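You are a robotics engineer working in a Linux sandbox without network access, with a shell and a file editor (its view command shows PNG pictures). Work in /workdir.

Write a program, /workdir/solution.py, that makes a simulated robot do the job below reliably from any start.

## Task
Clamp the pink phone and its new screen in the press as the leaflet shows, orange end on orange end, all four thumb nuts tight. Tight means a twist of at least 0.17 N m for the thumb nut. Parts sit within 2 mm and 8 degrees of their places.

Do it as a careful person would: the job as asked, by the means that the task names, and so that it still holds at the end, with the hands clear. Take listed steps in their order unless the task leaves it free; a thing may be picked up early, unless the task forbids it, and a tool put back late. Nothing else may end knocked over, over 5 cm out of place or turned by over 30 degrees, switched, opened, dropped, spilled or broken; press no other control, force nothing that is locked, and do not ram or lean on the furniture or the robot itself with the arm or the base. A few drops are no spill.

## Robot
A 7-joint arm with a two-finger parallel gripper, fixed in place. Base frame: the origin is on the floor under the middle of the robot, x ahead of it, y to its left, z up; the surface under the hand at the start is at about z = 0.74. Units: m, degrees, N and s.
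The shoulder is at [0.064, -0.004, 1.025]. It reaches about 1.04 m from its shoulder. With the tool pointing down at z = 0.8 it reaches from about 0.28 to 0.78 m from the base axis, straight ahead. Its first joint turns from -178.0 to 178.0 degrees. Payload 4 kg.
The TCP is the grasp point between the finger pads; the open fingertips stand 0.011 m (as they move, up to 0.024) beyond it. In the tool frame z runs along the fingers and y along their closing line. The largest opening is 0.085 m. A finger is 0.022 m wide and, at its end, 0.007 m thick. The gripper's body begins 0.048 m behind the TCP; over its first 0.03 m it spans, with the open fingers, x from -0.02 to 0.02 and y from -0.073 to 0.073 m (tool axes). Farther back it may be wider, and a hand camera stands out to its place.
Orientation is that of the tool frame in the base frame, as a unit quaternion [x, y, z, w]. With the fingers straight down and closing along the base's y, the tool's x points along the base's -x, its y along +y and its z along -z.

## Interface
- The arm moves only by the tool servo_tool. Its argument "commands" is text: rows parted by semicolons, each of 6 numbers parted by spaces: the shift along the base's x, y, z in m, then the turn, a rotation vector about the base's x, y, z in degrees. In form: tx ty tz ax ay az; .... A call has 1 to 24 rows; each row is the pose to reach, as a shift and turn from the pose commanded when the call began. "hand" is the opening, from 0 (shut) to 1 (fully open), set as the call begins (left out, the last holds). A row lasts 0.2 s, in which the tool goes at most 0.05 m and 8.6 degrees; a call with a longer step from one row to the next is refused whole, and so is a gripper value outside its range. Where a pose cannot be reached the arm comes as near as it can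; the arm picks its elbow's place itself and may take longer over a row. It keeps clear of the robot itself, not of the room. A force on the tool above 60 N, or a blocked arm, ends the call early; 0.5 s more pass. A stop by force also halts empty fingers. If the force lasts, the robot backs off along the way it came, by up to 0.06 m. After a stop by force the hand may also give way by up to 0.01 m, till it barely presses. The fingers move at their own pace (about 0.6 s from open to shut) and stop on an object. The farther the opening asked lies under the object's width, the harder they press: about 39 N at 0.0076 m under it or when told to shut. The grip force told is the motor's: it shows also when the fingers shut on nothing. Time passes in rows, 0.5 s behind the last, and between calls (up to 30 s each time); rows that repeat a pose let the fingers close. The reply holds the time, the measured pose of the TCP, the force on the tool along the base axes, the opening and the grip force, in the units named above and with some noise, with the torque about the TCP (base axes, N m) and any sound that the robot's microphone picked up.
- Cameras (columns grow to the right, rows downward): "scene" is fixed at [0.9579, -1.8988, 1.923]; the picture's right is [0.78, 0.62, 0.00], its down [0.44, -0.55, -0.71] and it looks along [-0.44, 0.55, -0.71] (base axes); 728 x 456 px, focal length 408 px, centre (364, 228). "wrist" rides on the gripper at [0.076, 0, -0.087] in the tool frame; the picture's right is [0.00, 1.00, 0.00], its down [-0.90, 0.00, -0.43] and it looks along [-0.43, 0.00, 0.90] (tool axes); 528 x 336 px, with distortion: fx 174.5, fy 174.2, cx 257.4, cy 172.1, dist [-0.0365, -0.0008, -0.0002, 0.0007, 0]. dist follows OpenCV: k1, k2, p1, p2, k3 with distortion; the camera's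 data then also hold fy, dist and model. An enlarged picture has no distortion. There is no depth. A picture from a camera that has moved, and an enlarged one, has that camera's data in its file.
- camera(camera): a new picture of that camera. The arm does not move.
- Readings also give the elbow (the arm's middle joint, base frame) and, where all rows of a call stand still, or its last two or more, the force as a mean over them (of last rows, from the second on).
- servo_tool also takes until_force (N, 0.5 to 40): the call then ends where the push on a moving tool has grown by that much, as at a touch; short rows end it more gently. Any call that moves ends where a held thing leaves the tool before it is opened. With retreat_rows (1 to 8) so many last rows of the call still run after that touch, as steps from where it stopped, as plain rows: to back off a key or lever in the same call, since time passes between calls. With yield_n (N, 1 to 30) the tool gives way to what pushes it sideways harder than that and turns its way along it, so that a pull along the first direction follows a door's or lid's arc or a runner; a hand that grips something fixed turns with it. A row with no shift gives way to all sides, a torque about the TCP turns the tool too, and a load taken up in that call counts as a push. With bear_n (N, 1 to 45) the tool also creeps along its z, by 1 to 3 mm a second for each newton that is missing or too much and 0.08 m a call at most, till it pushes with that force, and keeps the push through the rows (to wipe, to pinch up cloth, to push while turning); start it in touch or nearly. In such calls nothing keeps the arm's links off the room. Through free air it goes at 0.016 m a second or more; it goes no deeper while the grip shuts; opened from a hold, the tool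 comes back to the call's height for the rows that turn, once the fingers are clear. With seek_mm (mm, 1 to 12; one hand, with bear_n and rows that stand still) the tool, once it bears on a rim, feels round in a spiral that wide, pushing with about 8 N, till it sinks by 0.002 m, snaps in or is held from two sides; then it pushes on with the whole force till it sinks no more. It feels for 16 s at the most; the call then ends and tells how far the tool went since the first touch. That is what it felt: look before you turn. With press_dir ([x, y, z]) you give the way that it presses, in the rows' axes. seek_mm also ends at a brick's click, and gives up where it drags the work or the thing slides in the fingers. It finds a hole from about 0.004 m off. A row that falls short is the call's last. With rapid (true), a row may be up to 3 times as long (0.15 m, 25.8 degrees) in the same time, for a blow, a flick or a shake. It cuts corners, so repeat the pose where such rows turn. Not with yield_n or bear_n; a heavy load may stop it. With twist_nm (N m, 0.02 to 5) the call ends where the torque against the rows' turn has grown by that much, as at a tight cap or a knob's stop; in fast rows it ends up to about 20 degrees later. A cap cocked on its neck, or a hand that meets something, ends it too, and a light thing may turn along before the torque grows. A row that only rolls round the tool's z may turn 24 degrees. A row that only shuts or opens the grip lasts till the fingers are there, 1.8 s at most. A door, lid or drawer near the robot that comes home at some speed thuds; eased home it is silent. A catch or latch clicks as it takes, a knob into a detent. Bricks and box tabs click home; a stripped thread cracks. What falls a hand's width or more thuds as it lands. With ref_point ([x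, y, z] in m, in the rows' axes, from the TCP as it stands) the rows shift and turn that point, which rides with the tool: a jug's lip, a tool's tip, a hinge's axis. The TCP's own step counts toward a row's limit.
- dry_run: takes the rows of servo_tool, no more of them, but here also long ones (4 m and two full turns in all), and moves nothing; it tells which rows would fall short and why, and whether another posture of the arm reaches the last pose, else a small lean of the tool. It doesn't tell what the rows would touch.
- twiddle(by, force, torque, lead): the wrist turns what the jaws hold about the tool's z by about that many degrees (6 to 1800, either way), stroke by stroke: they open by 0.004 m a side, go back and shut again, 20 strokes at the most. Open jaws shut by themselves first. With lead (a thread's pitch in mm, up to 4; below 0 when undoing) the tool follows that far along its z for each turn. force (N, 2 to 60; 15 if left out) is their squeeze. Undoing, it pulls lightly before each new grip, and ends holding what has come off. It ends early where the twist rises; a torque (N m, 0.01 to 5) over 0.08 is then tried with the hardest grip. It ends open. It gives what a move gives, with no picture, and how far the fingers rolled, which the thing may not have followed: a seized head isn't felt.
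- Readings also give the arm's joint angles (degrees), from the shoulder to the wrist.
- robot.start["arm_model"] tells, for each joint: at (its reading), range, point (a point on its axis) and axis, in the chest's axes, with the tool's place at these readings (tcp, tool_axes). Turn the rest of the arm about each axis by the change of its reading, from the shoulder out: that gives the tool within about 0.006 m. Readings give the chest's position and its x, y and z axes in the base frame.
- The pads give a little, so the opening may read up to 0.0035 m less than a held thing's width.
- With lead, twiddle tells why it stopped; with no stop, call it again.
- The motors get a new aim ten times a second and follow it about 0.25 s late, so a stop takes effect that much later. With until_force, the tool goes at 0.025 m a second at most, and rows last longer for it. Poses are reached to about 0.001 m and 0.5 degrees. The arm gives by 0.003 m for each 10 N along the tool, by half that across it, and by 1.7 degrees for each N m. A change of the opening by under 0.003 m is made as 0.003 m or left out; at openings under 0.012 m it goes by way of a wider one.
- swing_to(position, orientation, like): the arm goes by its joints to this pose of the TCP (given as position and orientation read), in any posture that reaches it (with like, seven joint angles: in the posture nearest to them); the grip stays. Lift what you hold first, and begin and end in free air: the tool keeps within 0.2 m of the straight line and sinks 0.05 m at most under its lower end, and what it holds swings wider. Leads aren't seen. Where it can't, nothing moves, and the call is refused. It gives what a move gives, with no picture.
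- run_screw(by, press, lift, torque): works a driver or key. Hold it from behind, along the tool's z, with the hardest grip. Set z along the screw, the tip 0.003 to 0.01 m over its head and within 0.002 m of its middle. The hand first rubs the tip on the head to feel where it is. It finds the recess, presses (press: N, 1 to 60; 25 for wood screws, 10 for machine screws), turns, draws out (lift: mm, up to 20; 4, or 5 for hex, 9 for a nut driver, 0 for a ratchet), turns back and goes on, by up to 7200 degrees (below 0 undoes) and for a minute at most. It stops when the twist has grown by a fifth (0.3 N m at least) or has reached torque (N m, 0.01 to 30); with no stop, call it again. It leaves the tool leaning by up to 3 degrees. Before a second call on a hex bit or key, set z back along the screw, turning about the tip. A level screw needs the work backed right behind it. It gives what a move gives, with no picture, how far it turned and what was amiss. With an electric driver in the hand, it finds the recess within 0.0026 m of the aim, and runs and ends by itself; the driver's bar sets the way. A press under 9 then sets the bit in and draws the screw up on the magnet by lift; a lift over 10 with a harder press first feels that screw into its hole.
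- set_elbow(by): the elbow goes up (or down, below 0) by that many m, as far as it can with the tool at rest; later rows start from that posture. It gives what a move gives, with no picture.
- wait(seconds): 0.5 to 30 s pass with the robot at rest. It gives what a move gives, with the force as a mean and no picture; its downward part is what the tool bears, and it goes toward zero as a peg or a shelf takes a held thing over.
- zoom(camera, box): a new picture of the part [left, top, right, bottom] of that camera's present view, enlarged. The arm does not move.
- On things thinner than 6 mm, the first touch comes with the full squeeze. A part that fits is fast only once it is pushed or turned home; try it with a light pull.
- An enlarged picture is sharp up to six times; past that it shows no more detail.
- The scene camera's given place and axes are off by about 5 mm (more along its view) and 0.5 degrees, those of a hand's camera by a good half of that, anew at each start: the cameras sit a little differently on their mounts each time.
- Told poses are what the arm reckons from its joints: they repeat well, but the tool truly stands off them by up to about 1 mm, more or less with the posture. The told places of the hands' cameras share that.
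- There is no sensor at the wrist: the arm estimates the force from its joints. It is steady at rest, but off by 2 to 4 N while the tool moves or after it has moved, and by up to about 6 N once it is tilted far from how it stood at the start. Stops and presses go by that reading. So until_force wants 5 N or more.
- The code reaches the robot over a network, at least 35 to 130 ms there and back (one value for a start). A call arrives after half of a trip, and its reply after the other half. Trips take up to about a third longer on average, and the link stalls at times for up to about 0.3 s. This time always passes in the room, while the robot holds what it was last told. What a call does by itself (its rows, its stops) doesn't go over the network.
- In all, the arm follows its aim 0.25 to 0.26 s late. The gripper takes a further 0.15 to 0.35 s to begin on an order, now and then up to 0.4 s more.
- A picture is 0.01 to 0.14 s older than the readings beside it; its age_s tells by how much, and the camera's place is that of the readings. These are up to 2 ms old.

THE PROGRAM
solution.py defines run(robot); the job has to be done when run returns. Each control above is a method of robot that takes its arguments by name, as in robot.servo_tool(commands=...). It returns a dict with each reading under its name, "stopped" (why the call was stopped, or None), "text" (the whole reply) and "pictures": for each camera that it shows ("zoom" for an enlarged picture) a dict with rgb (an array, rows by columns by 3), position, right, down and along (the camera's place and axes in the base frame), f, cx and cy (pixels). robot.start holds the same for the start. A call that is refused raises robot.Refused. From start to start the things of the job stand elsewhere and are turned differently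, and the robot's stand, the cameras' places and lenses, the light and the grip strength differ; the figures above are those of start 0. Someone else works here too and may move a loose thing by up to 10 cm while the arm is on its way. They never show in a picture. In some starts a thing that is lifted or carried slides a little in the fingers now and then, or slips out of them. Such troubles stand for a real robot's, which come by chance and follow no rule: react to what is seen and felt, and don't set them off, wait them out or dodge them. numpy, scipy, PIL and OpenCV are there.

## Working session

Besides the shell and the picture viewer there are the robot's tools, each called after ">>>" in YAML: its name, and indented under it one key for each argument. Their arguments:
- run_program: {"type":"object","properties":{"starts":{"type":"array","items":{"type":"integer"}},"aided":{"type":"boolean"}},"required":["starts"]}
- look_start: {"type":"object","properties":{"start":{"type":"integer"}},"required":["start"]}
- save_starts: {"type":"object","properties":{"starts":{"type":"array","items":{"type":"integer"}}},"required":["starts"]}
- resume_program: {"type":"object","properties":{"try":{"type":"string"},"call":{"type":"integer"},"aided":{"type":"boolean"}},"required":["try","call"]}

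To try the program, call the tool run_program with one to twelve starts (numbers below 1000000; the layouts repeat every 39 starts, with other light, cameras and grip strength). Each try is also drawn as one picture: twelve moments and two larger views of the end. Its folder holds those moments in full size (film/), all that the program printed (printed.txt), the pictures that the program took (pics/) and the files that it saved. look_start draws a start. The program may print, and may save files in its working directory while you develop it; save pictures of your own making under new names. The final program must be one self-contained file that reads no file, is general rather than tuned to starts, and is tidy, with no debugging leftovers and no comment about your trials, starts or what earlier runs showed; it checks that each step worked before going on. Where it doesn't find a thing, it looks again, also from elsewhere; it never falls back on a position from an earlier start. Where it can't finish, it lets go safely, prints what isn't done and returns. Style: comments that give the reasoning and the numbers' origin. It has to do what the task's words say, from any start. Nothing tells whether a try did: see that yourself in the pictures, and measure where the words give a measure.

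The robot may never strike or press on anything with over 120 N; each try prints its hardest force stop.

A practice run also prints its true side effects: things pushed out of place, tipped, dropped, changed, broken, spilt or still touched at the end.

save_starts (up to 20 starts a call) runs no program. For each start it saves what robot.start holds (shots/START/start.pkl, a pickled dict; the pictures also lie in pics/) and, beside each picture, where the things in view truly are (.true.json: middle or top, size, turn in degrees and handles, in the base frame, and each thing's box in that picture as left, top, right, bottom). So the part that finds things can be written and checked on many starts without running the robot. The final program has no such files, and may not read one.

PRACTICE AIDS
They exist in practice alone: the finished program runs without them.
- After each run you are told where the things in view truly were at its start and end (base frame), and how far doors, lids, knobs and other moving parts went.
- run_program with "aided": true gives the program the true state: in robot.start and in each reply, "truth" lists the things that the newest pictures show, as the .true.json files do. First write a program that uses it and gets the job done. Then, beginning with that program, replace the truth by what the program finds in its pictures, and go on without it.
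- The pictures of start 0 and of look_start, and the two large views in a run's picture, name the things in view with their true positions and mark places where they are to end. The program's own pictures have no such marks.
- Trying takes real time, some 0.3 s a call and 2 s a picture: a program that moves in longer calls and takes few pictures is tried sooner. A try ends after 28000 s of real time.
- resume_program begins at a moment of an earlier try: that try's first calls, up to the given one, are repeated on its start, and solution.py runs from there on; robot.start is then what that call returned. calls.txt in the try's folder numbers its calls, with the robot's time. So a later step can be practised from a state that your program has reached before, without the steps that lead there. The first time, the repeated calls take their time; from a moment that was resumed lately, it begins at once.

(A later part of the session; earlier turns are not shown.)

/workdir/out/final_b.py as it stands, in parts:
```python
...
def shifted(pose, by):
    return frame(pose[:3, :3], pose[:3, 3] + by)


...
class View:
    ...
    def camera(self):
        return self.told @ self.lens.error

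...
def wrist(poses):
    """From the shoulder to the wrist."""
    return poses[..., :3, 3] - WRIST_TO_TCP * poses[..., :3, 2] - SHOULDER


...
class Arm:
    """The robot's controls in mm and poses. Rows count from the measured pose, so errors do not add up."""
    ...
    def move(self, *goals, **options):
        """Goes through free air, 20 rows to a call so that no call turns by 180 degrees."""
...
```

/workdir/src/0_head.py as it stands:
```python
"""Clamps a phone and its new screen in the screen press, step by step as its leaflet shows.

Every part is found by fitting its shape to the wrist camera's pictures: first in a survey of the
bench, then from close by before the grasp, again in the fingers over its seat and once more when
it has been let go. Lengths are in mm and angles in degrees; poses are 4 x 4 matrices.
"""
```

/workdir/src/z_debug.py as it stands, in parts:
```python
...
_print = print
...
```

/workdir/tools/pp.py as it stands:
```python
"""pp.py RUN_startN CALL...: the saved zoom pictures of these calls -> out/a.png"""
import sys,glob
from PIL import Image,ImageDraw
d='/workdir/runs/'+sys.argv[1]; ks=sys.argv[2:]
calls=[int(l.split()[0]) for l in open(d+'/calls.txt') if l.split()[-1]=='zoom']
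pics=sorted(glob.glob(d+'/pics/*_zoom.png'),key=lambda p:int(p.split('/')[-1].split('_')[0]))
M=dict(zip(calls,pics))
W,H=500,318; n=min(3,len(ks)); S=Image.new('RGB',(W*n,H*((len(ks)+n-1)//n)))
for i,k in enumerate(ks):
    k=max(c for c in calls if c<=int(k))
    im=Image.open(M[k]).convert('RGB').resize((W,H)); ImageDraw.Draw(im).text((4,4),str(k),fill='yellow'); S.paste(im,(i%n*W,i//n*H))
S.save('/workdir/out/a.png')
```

View /workdir/out/a.png

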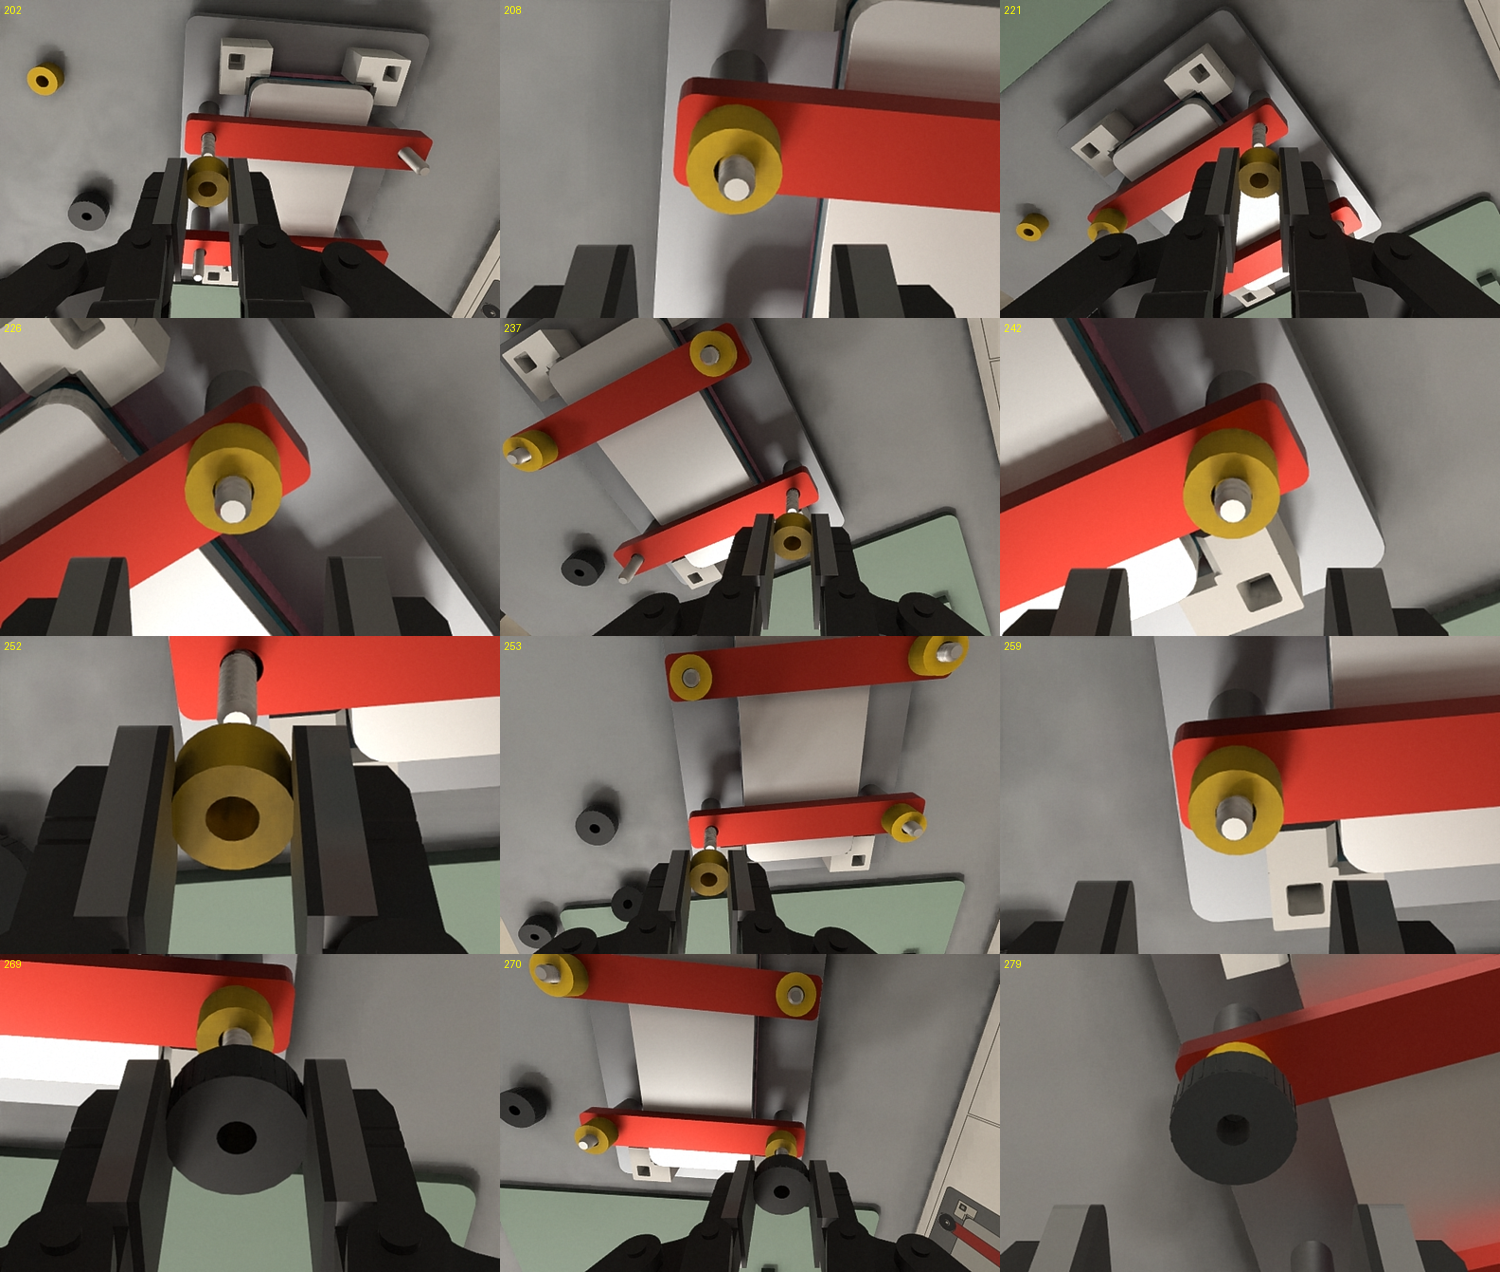

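```bash
cd /workdir; python3 tools/pp.py 049_start219 279 282 284 289 290 299 310 331 340; ls runs/049_start219/film
```

```text
00_0s.png
01_26s.png
02_64s.png
03_104s.png
04_150s.png
05_190s.png
06_267s.png
07_331s.png
08_496s.png
09_749s.png
10_1075s.png
11_1166s.png
```

View /workdir/out/a.png

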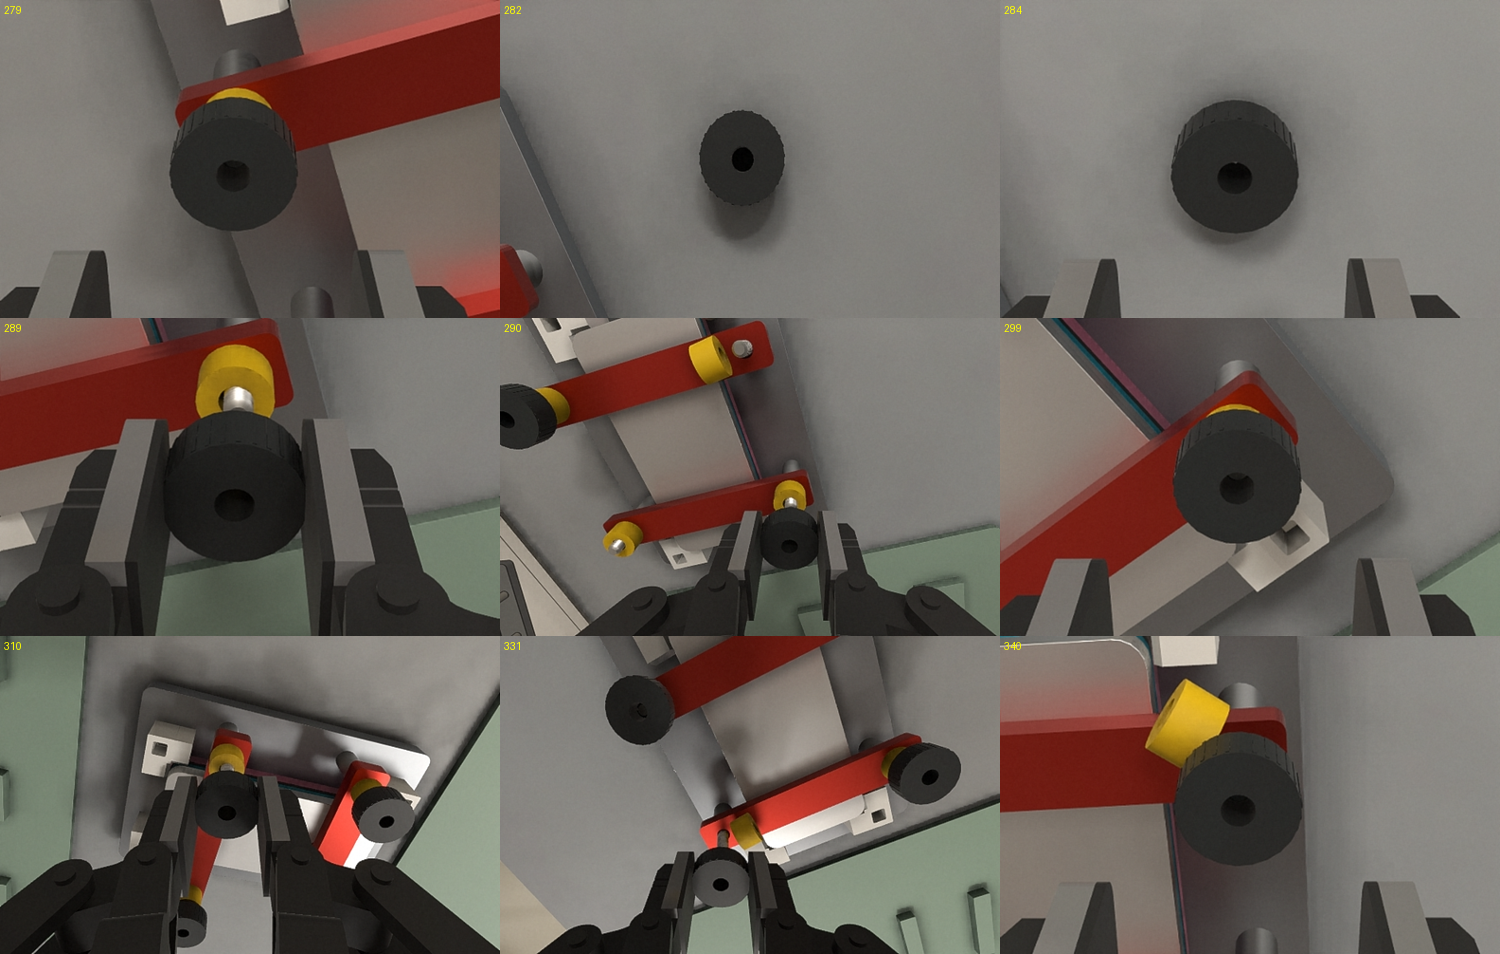

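View /workdir/runs/049_start219/film.png

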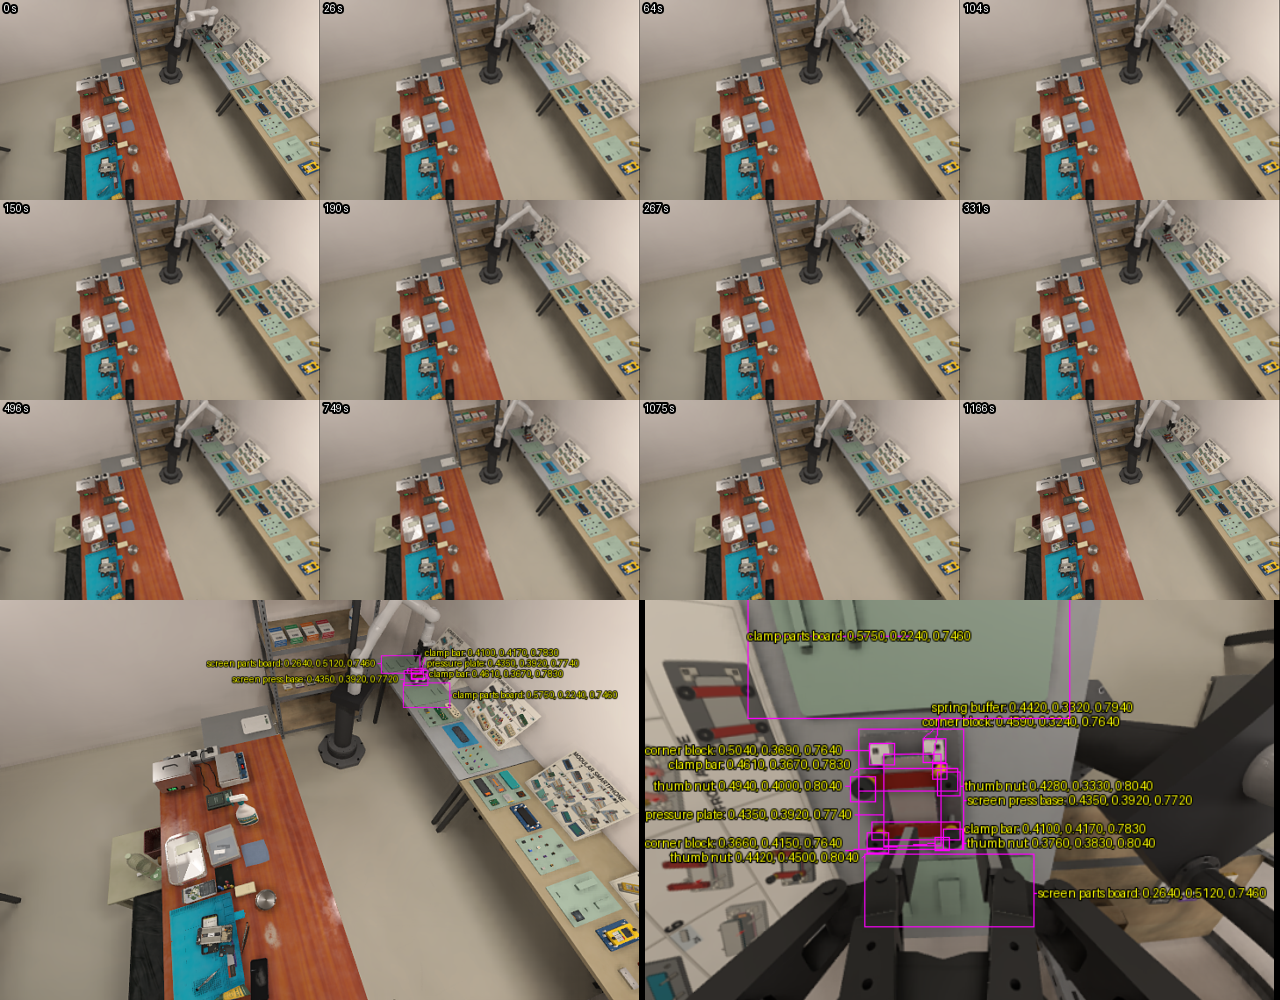

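```bash
cd /workdir
cat tools/build.py; cat out/_t.py | head -40; cat src/e_arm.py
```

```text
"""build.py [final] [extra.py ...]: joins src into solution.py"""
import glob,sys
fs=['/workdir/src/0_head.py']+sorted(glob.glob('/workdir/src/[a-y]_*.py'))
if 'final' not in sys.argv: fs+=['/workdir/src/z_debug.py']+[a for a in sys.argv[1:]]
s=''.join(open(f).read() for f in fs); compile(s,'solution.py','exec'); open('/workdir/solution.py','w').write(s); print(s.count('\n'),'lines')
def _run(robot):
    arm = Arm(robot); _print(arm.opening, arm.squeeze)
    arm.grip(9); _print('again', arm.opening, arm.squeeze)
    arm.move(shifted(arm.pose, 40 * Z)); _print('lifted', arm.opening, arm.squeeze)
    arm.move(shifted(arm.pose, -30 * Y)); _print('moved', arm.opening, arm.squeeze)


# ---------------------------------------------------------------- the arm
# Lengths are those of the arm's model; the camera's mount is as its data give it.

SHOULDER = np.array([60., 0., 1025.])
UPPER_ARM, FOREARM, WRIST_TO_TCP, FULL_OPENING = 420.8, 314.3, 309.5, 85.
MOUNT = frame(np.array([[0, 1, 0], [-.9026, 0, -.4305], [-.4305, 0, .9026]]).T, (76, 0, -87))
DOWN = np.diag([-1., 1., -1.])


class Mishap(Exception):
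    """A step went wrong, and can be tried afresh."""


class Stopped(Mishap):
    """A move was cut short: the hand has met something, or lost what it held."""


class Unfinished(Exception):
    """The job cannot go on."""


def wrist(poses):
    """From the shoulder to the wrist."""
    return poses[..., :3, 3] - WRIST_TO_TCP * poses[..., :3, 2] - SHOULDER


def attitude(heading, lean=np.zeros(3)):
    """The tool pointing down with the camera behind it as seen along `heading`, then leant."""
    return turn(lean) @ turn(heading * Z) @ DOWN


def lookout(side, lean=10):
    """A pose on this side of the robot that is higher than the leaflets, the camera facing outward."""
    out = turn(side * Z) @ X
    return frame(attitude(side + 180, lean * np.cross(out, Z)), SHOULDER + 420 * out + 55 * Z)


def split(pose):
    """Heading and lean of a tool pose, the heading counted so that it never passes the last joint's stop."""
    lean = unit(np.cross(Z, -pose[:3, 2])) * arc(-pose[2, 2])
    side = bearing(wrist(pose))
    return side + (bearing(turn(-lean) @ -pose[:3, 0]) - side) % 360, lean


def line(start, goal, step=45.):
    """Poses on the straight way to the goal, within the 50 mm and 8.6 degrees that a row may take."""
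    (heading, lean), (last_heading, last_lean) = split(start), split(goal)
    shift = goal[:3, 3] - start[:3, 3]
    roll = last_heading - heading - (bearing(wrist(goal)) - bearing(wrist(start)))
    if abs(roll) > 345:  # both lie at the stop, on either side of where the count begins anew
        last_heading -= 360 * np.sign(roll)
    count = 1 + int(max(norm(shift) / step, (abs(last_heading - heading) + norm(last_lean - lean)) / 8))
    return [frame(attitude(heading + t * (last_heading - heading), lean + t * (last_lean - lean)),
                  start[:3, 3] + t * shift) for t in np.arange(1, count + 1) / count]


def forearm(poses):
    """The forearm's direction with the elbow straight above the line from shoulder to wrist."""
    stretch, out = norm(wrist(poses))[..., None], unit(wrist(poses))
    cosine = np.clip((FOREARM ** 2 + stretch ** 2 - UPPER_ARM ** 2) / (2 * FOREARM * stretch), -1, 1)
    return out * cosine - unit(Z - out * out[..., 2:]) * np.sqrt(1 - cosine ** 2)


def strain(poses):
    """A cost for the arm's posture: near 0 where it is easy, 10 at the limits and infinite beyond.

    The elbow's range allows a stretch of 243 to 735 mm, the wrist bends by 117 degrees and rolls by
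    175; the limits here leave room for an elbow that is not quite upright.
    """
    stretch, left = norm(wrist(poses)), unit(np.cross(Z, wrist(poses)))
    along, fingers = forearm(poses), poses[..., :3, 2]
    hinge = np.cross(along, fingers)
    hinge = unit(hinge * np.sign((hinge * left).sum(-1))[..., None] + .1 * left)
    roll, bend = arc(-(hinge * poses[..., :3, 1]).sum(-1)), arc((along * fingers).sum(-1))
    excess = np.max([(stretch - 700) / 26, (300 - stretch) / 35, (roll - 120) / 38, (bend - 98) / 12], axis=0)
    return np.where(excess < 1, 10 * np.maximum(excess, 0) ** 2 + roll / 90, np.inf)


class Arm:
    """The robot's controls in mm and poses. Rows count from the measured pose, so errors do not add up."""

    def __init__(self, robot):
        self.robot, self.lens, self.bias, self.cramped = robot, Lens(), np.zeros(3), False
        self.note(robot.start)

    def note(self, reply):
        """Takes in a reply and returns why the call was stopped, if it was."""
        self.reply = reply
        place = np.multiply(reply['position'], 1000) + self.bias
        self.pose = frame(Rotation.from_quat(reply['orientation']).as_matrix(), place)
        self.opening, self.squeeze = 1000 * reply['grip_width'], reply['gripper_force']
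        return reply['stopped']

    def align(self, views):
        """Finds the constant offset of the tool's readings from the camera's, by views with several headings.

        Their difference is the mount, which turns with the tool, plus that offset, which does not.
        """
        terms = np.vstack([np.c_[view.tool[:3, :3], X, Y] for view in views])
        differences = np.concatenate([(view.told - view.tool)[:3, 3] for view in views])
        self.bias[:2] += np.linalg.lstsq(terms, differences, rcond=None)[0][3:]
        self.note(self.reply)

    def follow(self, poses, **options):
        rows = [np.r_[(pose - self.pose)[:3, 3] / 1000, rotvec(pose[:3, :3] @ self.pose[:3, :3].T)] for pose in poses]
        commands = ';'.join(' '.join(f'{value:.5f}' for value in row) for row in rows)
        return self.note(self.robot.servo_tool(commands=commands, **options))

    def pressed(self):
        """Whether something pushes on the hand: in free air the reading stays under 8 N."""
        return norm(self.reply['contact_force']) > 12

    def move(self, *goals, **options):
        """Goes through free air, 20 rows to a call so that no call turns by 180 degrees."""
        goals, misses = list(goals), 0
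        while goals:
            rows = []
            while goals and len(rows) < 20:
                rows += line(rows[-1] if rows else self.pose, goals[0])
                if len(rows) <= 20:
                    goals.pop(0)
            rows = rows[:20]
            stopped = self.follow(rows + rows[-1:] * (not goals), **options)
            if stopped:
                raise Stopped(stopped)
            # An arm that began under load ends off by as much as it gave; a second go makes that good.
            # A row that cannot be reached ends the call, be it only for its turn.
            error = inverse(rows[-1]) @ self.pose
            if norm(error[:3, 3]) > (25 if goals else 2) or norm(rotvec(error[:3, :3])) > 15:
                goals, misses = goals or rows[-1:], misses + 1
                if self.pressed():
                    self.follow(line(self.pose, shifted(self.pose, 20 * unit(np.array(self.reply['contact_force'])))))
                    raise Stopped('something is in the way')
                if misses > 2:
                    self.cramped = True
                    raise Mishap('the arm fell short')

    def feel(self, goal, force=7, slow=np.inf, pace=1.2, **options):
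        """Goes straight to the goal or to a touch; returns how far short it ended, along the way.

        The last `slow` mm go at `pace` mm a row. A stop acts 0.25 s late and the arm gives
        3 mm for 10 N, so 1.2 mm a row adds some 5 N to the touch.
        """
        way = goal[:3, 3] - self.pose[:3, 3]
        near = shifted(goal, -unit(way) * min(slow, norm(way)))
        rows = line(self.pose, near, 20)
        rows += line(near, goal, max(pace, min(slow, norm(way)) / (23 - len(rows))))
        self.follow(rows, until_force=force, **options)
        return (goal[:3, 3] - self.pose[:3, 3]) @ unit(way)

    def grip(self, opening):
        self.follow([self.pose], hand=np.clip(opening / FULL_OPENING, 0, 1))

    def swing(self, goal):
        """Goes by the joints into the posture with the elbow up and the forearm unrolled."""
        side = bearing(wrist(goal))
        like = [side, 20, 0, 80, 0, 80, split(goal)[0] - side - 180]
        self.note(self.robot.swing_to(position=(goal[:3, 3] / 1000).tolist(), like=[float(angle) for angle in like],
                                      orientation=Rotation.from_matrix(goal[:3, :3]).as_quat().tolist()))
        self.cramped = False

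    def wound_up(self):
        """A way near the base, or with the wrist stretched, may turn the shoulder or the forearm half round."""
        angles = self.reply['joint angles']
        return self.cramped or abs(angles[0] - bearing(wrist(self.pose))) > 70 or abs(angles[4]) > 110

    def unroll(self):
        """Turning a nut leaves the last joint so near a stop that the heading does not tell which one."""
        roll = self.reply['joint angles'][6]
        if abs(roll) > 150 or abs(split(self.pose)[0] - bearing(wrist(self.pose)) - 180) > 165:
            self.follow([shifted(self.pose, 15 * Z) @ flat(yaw=np.sign(roll) * by) for by in np.r_[0:57:8, 56]])

    def raise_elbow(self):
        """The elbow wanders sideways on long ways, which eats up the wrist's range."""
        highest = (SHOULDER + wrist(self.pose) - FOREARM * forearm(self.pose))[2]
        sag = highest - 1000 * self.reply['elbow'][2]
        if sag > 15:
            self.note(self.robot.set_elbow(by=float(sag / 1000)))

    def look(self, point, half):
        """An enlarged picture that shows `half` mm and more round the point (6 times at most: no more detail)."""
        local = carry(inverse(self.pose @ MOUNT), point)
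        reach = np.clip(half / local[2] * 174.5, 28, 168) * np.array([528 / 336, 1])
        middle = np.clip(local[:2] / local[2] * 174.5 + (257.4, 172.1), reach, (528, 336) - reach)
        reply = self.robot.zoom(camera='wrist', box=[round(edge) for edge in np.r_[middle - reach, middle + reach]])
        return View(reply['pictures']['zoom'], self.pose, self.opening, self.lens)
```

```bash
cd /workdir; cat > out/_t.py <<'E'
def _run(robot):
    r = robot.start
    _print(r['text'][:900])
    for cam in ('wrist',):
        r = robot.camera(camera=cam)
        for t in r['truth']:
            if any(w in t['name'] for w in ('buffer', 'nut', 'bar', 'base')): _print(cam, {k: v for k, v in t.items() if k not in ('box', 'size', 'handles')})
    arm = Arm(robot)
    if arm.squeeze > 5: return
    arm.move(shifted(arm.pose, 120 * Z))
    r = robot.camera(camera='wrist')
    for t in r['truth']:
        if any(w in t['name'] for w in ('buffer', 'nut', 'bar', 'base')): _print('up', {k: v for k, v in t.items() if k not in ('box', 'size', 'handles')})
E
python3 tools/build.py out/_t.py; tail -30 src/z_debug.py
```

```text
1910 lines
        e = j.arm.pose @ inverse(g); A = j.arm.pose[:3, :3]
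        f = lambda r: '%s %s %.2f %.0f' % ((r.pose[:3, 3] - e[:3, 3]) @ A, (rotvec(r.pose[:3, :3] @ e[:3, :3].T) @ A).round(1), r.support, r.score) if r.pose is not None else None
        D(' hand kept', f(FITS[n]), '| slid', f(max(FITS[n+1:], key=lambda r: r.score)), versus(j.held, j.arm.pose @ inverse(j.grasp), A))
Job.check_grasp = cg
_cp = Job.check_press
def cp(j, s):
    n = len(FITS)
    try: return _cp(j, s)
    finally:
        r = FITS[n] if len(FITS) > n else FITS[-1]; D(' press', (inverse(j.bench.press) @ r.pose)[:3, 3], bearing(r.pose[:3, 0]) - bearing(j.bench.press[:3, 0]), r.support)
Job.check_press = cp
wrap(Job, 'set_in', lambda r, j, s, t: D(' set_in', r, (j.arm.pose[:3, 3] - t[:3, 3]), rotvec(j.arm.pose[:3, :3] @ t[:3, :3].T), 'F', j.arm.reply['contact_force']))
wrap(Job, 'sits', lambda r, j, s: D(' SITS', s.kind.name, r, FITS[-1].support, FITS[-1].pose[:3, 3] - (j.bench.press @ s.pose)[:3, 3], versus(s.kind, j.bench.press @ s.pose)))
wrap(Arm, 'note', lambda r, a, o: D('  twiddle', o['fingers rolled'], o['strokes'], a.pose[:3, 3], o['contact_force']) if 'strokes' in o else None)
_work = Job.work
def work(j):
    try: _work(j)
    except Unfinished: raise
    except Exception: print(traceback.format_exc()[-900:]); raise
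Job.work = work
_run = run
def run(robot):
    global SPY
    SPY = Spy(robot); t0 = time.process_time()
    try: _run(SPY)
    except Exception: print(traceback.format_exc()[-900:])
    finally:
        if type(robot).__name__ != 'Fake':
            open('dev.txt', 'w').write('\n'.join(LINES) + '\n'); pickle.dump(SPY.log, open('log.pkl', 'wb'))
        _print('cpu %.0f' % (time.process_time() - t0), 'mishaps', sum('!!' in l for l in LINES), [l[:60] for l in LINES if 'Not done' in l or 'Traceback' in l])
```

>>> resume_program:
  try: "049_start219"
  call: 277
  aided: true

```text
start 219: the program ran to its end; ended at 598 s after 3 calls; force stops 0; side effects: none; picture: runs/050_start219/film.png
truly, at the start (base frame, m): corner block middle [0.541, 0.289, 0.754], turned -20.0 degrees; corner block middle [0.286, 0.358, 0.749], turned -146.0 degrees; corner block middle [0.643, 0.13, 0.752], turned 133.0 degrees; corner block middle [0.617, 0.184, 0.754], turned 34.0 degrees; open pink phone middle [0.197, 0.445, 0.755], turned -45.0 degrees; new glass screen middle [0.264, 0.512, 0.753], turned -45.0 degrees; pressure plate middle [0.331, 0.579, 0.757], turned -45.0 degrees; clamp bar middle [0.621, 0.27, 0.756], turned -45.0 degrees; clamp bar middle [0.66, 0.309, 0.756], turned -45.0 degrees; spring buffer middle [0.306, 0.326, 0.745], turned 47.0 degrees; spring buffer middle [0.562, 0.13, 0.75], turned -28.0 degrees; spring buffer middle [0.261, 0.319, 0.745], turned -2.0 degrees; thumb nut middle [0.381, 0.277, 0.747], turned -149.0 degrees; thumb nut middle [0.502, 0.036, 0.747], turned -154.0 degrees; thumb nut middle [0.432, 0.239, 0.75], turned 78.0 degrees; thumb nut middle [0.393, 0.169, 0.747], turned 33.0 degrees
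truly, at the end (base frame, m): corner block middle [0.459, 0.324, 0.764], turned -135.0 degrees; corner block middle [0.504, 0.37, 0.764], turned -47.0 degrees; corner block middle [0.367, 0.416, 0.764], turned 137.0 degrees; corner block middle [0.411, 0.461, 0.764], turned 45.0 degrees; pressure plate middle [0.435, 0.393, 0.774], turned -45.0 degrees; clamp bar middle [0.461, 0.368, 0.783], turned 45.0 degrees; clamp bar middle [0.41, 0.418, 0.783], turned 45.0 degrees; spring buffer middle [0.442, 0.451, 0.792], turned -9.0 degrees; spring buffer middle [0.427, 0.329, 0.803], turned 16.0 degrees; spring buffer middle [0.377, 0.384, 0.792], turned -135.0 degrees; thumb nut middle [0.381, 0.277, 0.747], turned -149.0 degrees; thumb nut middle [0.494, 0.401, 0.804], turned -163.0 degrees; thumb nut middle [0.393, 0.169, 0.747], turned 33.0 degrees; screen press base middle [0.435, 0.392, 0.772], turned -45.0 degrees; press leaflet middle [0.633, 0.558, 0.873], turned -44.0 degrees; clamp parts board middle [0.575, 0.224, 0.746], turned -45.0 degrees
51.3, 49.7, 16.8, 72.2, -14.8, 60.0, -93.8]
elbow: [0.2659, 0.2478, 1.296]
chest position: [-0.0001, 0.0001, 1.0248]
chest axes: [[1.0, 0.0, 0.0], [0.0, 1.0, 0.0], [0.0, 0.0, 1.0]]
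fingers rolled: 321.0
strokes: 4
stopped: the twist at the wrist rose to the torque asked for
wrist {'name': 'clamp bar', 'centre': [0.461, 0.368, 0.783], 'yaw': 45.0, 'tilt': 0, 'foot_top_z': [0.779, 0.787]}
wrist {'name': 'clamp bar', 'centre': [0.41, 0.418, 0.783], 'yaw': 45.0, 'tilt': 0, 'foot_top_z': [0.779, 0.787]}
wrist {'name': 'spring buffer', 'centre': [0.494, 0.4, 0.792], 'yaw': 45.0, 'tilt': 0, 'foot_top_z': [0.787, 0.797]}
wrist {'name': 'spring buffer', 'centre': [0.442, 0.452, 0.792], 'yaw': -9.0, 'tilt': 0, 'foot_top_z': [0.787, 0.797]}
wrist {'name': 'spring buffer', 'centre': [0.43, 0.33, 0.803], 'yaw': -25.0, 'tilt': 6, 'foot_top_z': [0.798, 0.809]}
wrist {'name': 'spring buffer', 'centre': [0.376, 0.384, 0.792], 'yaw': -135.0, 'tilt': 0, 'foot_top_z': [0.787, 0.797]}
wrist {'name': 'thumb nut', 'centre': [0.381, 0.277, 0.747], 'yaw': -149.0, 'tilt': 0, 'foot_top_z': [0.74, 0.754]}
wrist {'name': 'thumb nut', 'centre': [0.494, 0.401, 0.804], 'yaw': -163.0, 'tilt': 0, 'foot_top_z': [0.797, 0.811]}
wrist {'name': 'thumb nut', 'centre': [0.393, 0.169, 0.747], 'yaw': 33.0, 'tilt': 0, 'foot_top_z': [0.74, 0.754]}
wrist {'name': 'screen press base', 'centre': [0.435, 0.393, 0.772], 'yaw': -45.0, 'tilt': 0, 'foot_top_z': [0.74, 0.803]}
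up {'name': 'clamp bar', 'centre': [0.461, 0.368, 0.783], 'yaw': 45.0, 'tilt': 0, 'foot_top_z': [0.779, 0.787]}
up {'name': 'clamp bar', 'centre': [0.41, 0.418, 0.783], 'yaw': 45.0, 'tilt': 0, 'foot_top_z': [0.779, 0.787]}
up {'name': 'spring buffer', 'centre': [0.442, 0.451, 0.792], 'yaw': -9.0, 'tilt': 0, 'foot_top_z': [0.787, 0.797]}
up {'name': 'spring buffer', 'centre': [0.428, 0.328, 0.803], 'yaw': 11.0, 'tilt': 20, 'foot_top_z': [0.795, 0.812]}
up {'name': 'spring buffer', 'centre': [0.377, 0.384, 0.792], 'yaw': -135.0, 'tilt': 0, 'foot_top_z': [0.787, 0.797]}
up {'name': 'thumb nut', 'centre': [0.381, 0.277, 0.747], 'yaw': -149.0, 'tilt': 0, 'foot_top_z': [0.74, 0.754]}
up {'name': 'thumb nut', 'centre': [0.494, 0.401, 0.804], 'yaw': -163.0, 'tilt': 0, 'foot_top_z': [0.797, 0.811]}
up {'name': 'thumb nut', 'centre': [0.393, 0.169, 0.747], 'yaw': 33.0, 'tilt': 0, 'foot_top_z': [0.74, 0.754]}
up {'name': 'screen press base', 'centre': [0.435, 0.392, 0.772], 'yaw': -45.0, 'tilt': 0, 'foot_top_z': [0.74, 0.803]}
cpu 0 mishaps 0 []
```

>>> resume_program:
  try: "049_start219"
  call: 275
  aided: true

```text
start 219: the program ran to its end; ended at 559 s after 3 calls; force stops 0; side effects: none; picture: runs/051_start219/film.png
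truly, at the start (base frame, m): corner block middle [0.541, 0.289, 0.754], turned -20.0 degrees; corner block middle [0.286, 0.358, 0.749], turned -146.0 degrees; corner block middle [0.643, 0.13, 0.752], turned 133.0 degrees; corner block middle [0.617, 0.184, 0.754], turned 34.0 degrees; open pink phone middle [0.197, 0.445, 0.755], turned -45.0 degrees; new glass screen middle [0.264, 0.512, 0.753], turned -45.0 degrees; pressure plate middle [0.331, 0.579, 0.757], turned -45.0 degrees; clamp bar middle [0.621, 0.27, 0.756], turned -45.0 degrees; clamp bar middle [0.66, 0.309, 0.756], turned -45.0 degrees; spring buffer middle [0.306, 0.326, 0.745], turned 47.0 degrees; spring buffer middle [0.562, 0.13, 0.75], turned -28.0 degrees; spring buffer middle [0.261, 0.319, 0.745], turned -2.0 degrees; thumb nut middle [0.381, 0.277, 0.747], turned -149.0 degrees; thumb nut middle [0.502, 0.036, 0.747], turned -154.0 degrees; thumb nut middle [0.432, 0.239, 0.75], turned 78.0 degrees; thumb nut middle [0.393, 0.169, 0.747], turned 33.0 degrees
truly, at the end (base frame, m): corner block middle [0.458, 0.324, 0.764], turned -135.0 degrees; corner block middle [0.503, 0.369, 0.764], turned -47.0 degrees; corner block middle [0.366, 0.416, 0.764], turned 137.0 degrees; corner block middle [0.411, 0.461, 0.764], turned 45.0 degrees; pressure plate middle [0.435, 0.393, 0.774], turned -45.0 degrees; clamp bar middle [0.46, 0.368, 0.783], turned 45.0 degrees; clamp bar middle [0.409, 0.418, 0.783], turned 45.0 degrees; spring buffer middle [0.442, 0.452, 0.792], turned -10.0 degrees; spring buffer middle [0.427, 0.334, 0.792], turned -1.0 degrees; spring buffer middle [0.376, 0.384, 0.792], turned -135.0 degrees; thumb nut middle [0.381, 0.277, 0.747], turned -149.0 degrees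; thumb nut middle [0.502, 0.036, 0.747], turned -154.0 degrees; thumb nut middle [0.493, 0.4, 0.805], turned 167.0 degrees; thumb nut middle [0.393, 0.169, 0.747], turned 33.0 degrees; screen press base middle [0.435, 0.393, 0.772], turned -45.0 degrees; press leaflet middle [0.633, 0.558, 0.873], turned -44.0 degrees
n: [-0.341, 0.94, 0.005, -0.004]
contact_force: [-0.9, 0.9, -0.8]
mean force: [-0.72, 0.73, -0.86]
ft_torque: [-0.03, -0.22, -0.13]
grip_width: 0.0356
gripper_force: 0.1
joint angles: [59.8, 53.1, 35.8, 72.3, -31.9, 64.7, -161.4]
elbow: [0.2359, 0.2888, 1.275]
chest position: [-0.0001, 0.0001, 1.0248]
chest axes: [[1.0, 0.0, 0.0], [0.0, 1.0, 0.0], [0.0, 0.0, 1.0]]
fingers rolled: 820.0
strokes: 6
wrist {'name': 'clamp bar', 'centre': [0.46, 0.368, 0.783], 'yaw': 45.0, 'tilt': 0, 'foot_top_z': [0.779, 0.787]}
wrist {'name': 'clamp bar', 'centre': [0.409, 0.418, 0.783], 'yaw': 45.0, 'tilt': 0, 'foot_top_z': [0.779, 0.787]}
wrist {'name': 'spring buffer', 'centre': [0.493, 0.4, 0.792], 'yaw': 45.0, 'tilt': 0, 'foot_top_z': [0.787, 0.797]}
wrist {'name': 'spring buffer', 'centre': [0.442, 0.452, 0.792], 'yaw': -10.0, 'tilt': 0, 'foot_top_z': [0.787, 0.797]}
wrist {'name': 'spring buffer', 'centre': [0.427, 0.334, 0.792], 'yaw': -1.0, 'tilt': 0, 'foot_top_z': [0.787, 0.797]}
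wrist {'name': 'spring buffer', 'centre': [0.376, 0.384, 0.792], 'yaw': -135.0, 'tilt': 0, 'foot_top_z': [0.787, 0.797]}
wrist {'name': 'thumb nut', 'centre': [0.381, 0.277, 0.747], 'yaw': -149.0, 'tilt': 0, 'foot_top_z': [0.74, 0.754]}
wrist {'name': 'thumb nut', 'centre': [0.493, 0.4, 0.805], 'yaw': 167.0, 'tilt': 0, 'foot_top_z': [0.798, 0.812]}
wrist {'name': 'screen press base', 'centre': [0.435, 0.393, 0.772], 'yaw': -45.0, 'tilt': 0, 'foot_top_z': [0.74, 0.803]}
up {'name': 'clamp bar', 'centre': [0.46, 0.368, 0.783], 'yaw': 45.0, 'tilt': 0, 'foot_top_z': [0.779, 0.787]}
up {'name': 'clamp bar', 'centre': [0.409, 0.418, 0.783], 'yaw': 45.0, 'tilt': 0, 'foot_top_z': [0.779, 0.787]}
up {'name': 'spring buffer', 'centre': [0.442, 0.452, 0.792], 'yaw': -10.0, 'tilt': 0, 'foot_top_z': [0.787, 0.797]}
up {'name': 'spring buffer', 'centre': [0.427, 0.334, 0.792], 'yaw': -1.0, 'tilt': 0, 'foot_top_z': [0.787, 0.797]}
up {'name': 'spring buffer', 'centre': [0.376, 0.384, 0.792], 'yaw': -135.0, 'tilt': 0, 'foot_top_z': [0.787, 0.797]}
up {'name': 'thumb nut', 'centre': [0.381, 0.277, 0.747], 'yaw': -149.0, 'tilt': 0, 'foot_top_z': [0.74, 0.754]}
up {'name': 'thumb nut', 'centre': [0.502, 0.036, 0.747], 'yaw': -154.0, 'tilt': 0, 'foot_top_z': [0.74, 0.754]}
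up {'name': 'thumb nut', 'centre': [0.493, 0.4, 0.805], 'yaw': 167.0, 'tilt': 0, 'foot_top_z': [0.798, 0.812]}
up {'name': 'thumb nut', 'centre': [0.393, 0.169, 0.747], 'yaw': 33.0, 'tilt': 0, 'foot_top_z': [0.74, 0.754]}
cpu 0 mishaps 0 []
```

```bash
cd /workdir; ls runs/050_start219/pics; python3 - <<'E'
from PIL import Image
import glob
f=sorted(glob.glob('/workdir/runs/050_start219/pics/*wrist.png'))
S=Image.new('RGB',(1056*1,672*len(f[-2:])))
for i,p in enumerate(f[-2:]): S.paste(Image.open(p).convert('RGB').resize((1056,672),Image.LANCZOS),(0,672*i))
S.save('/workdir/out/a.png')
E
```

```text
321_wrist.json
321_wrist.png
323_wrist.json
323_wrist.png
```

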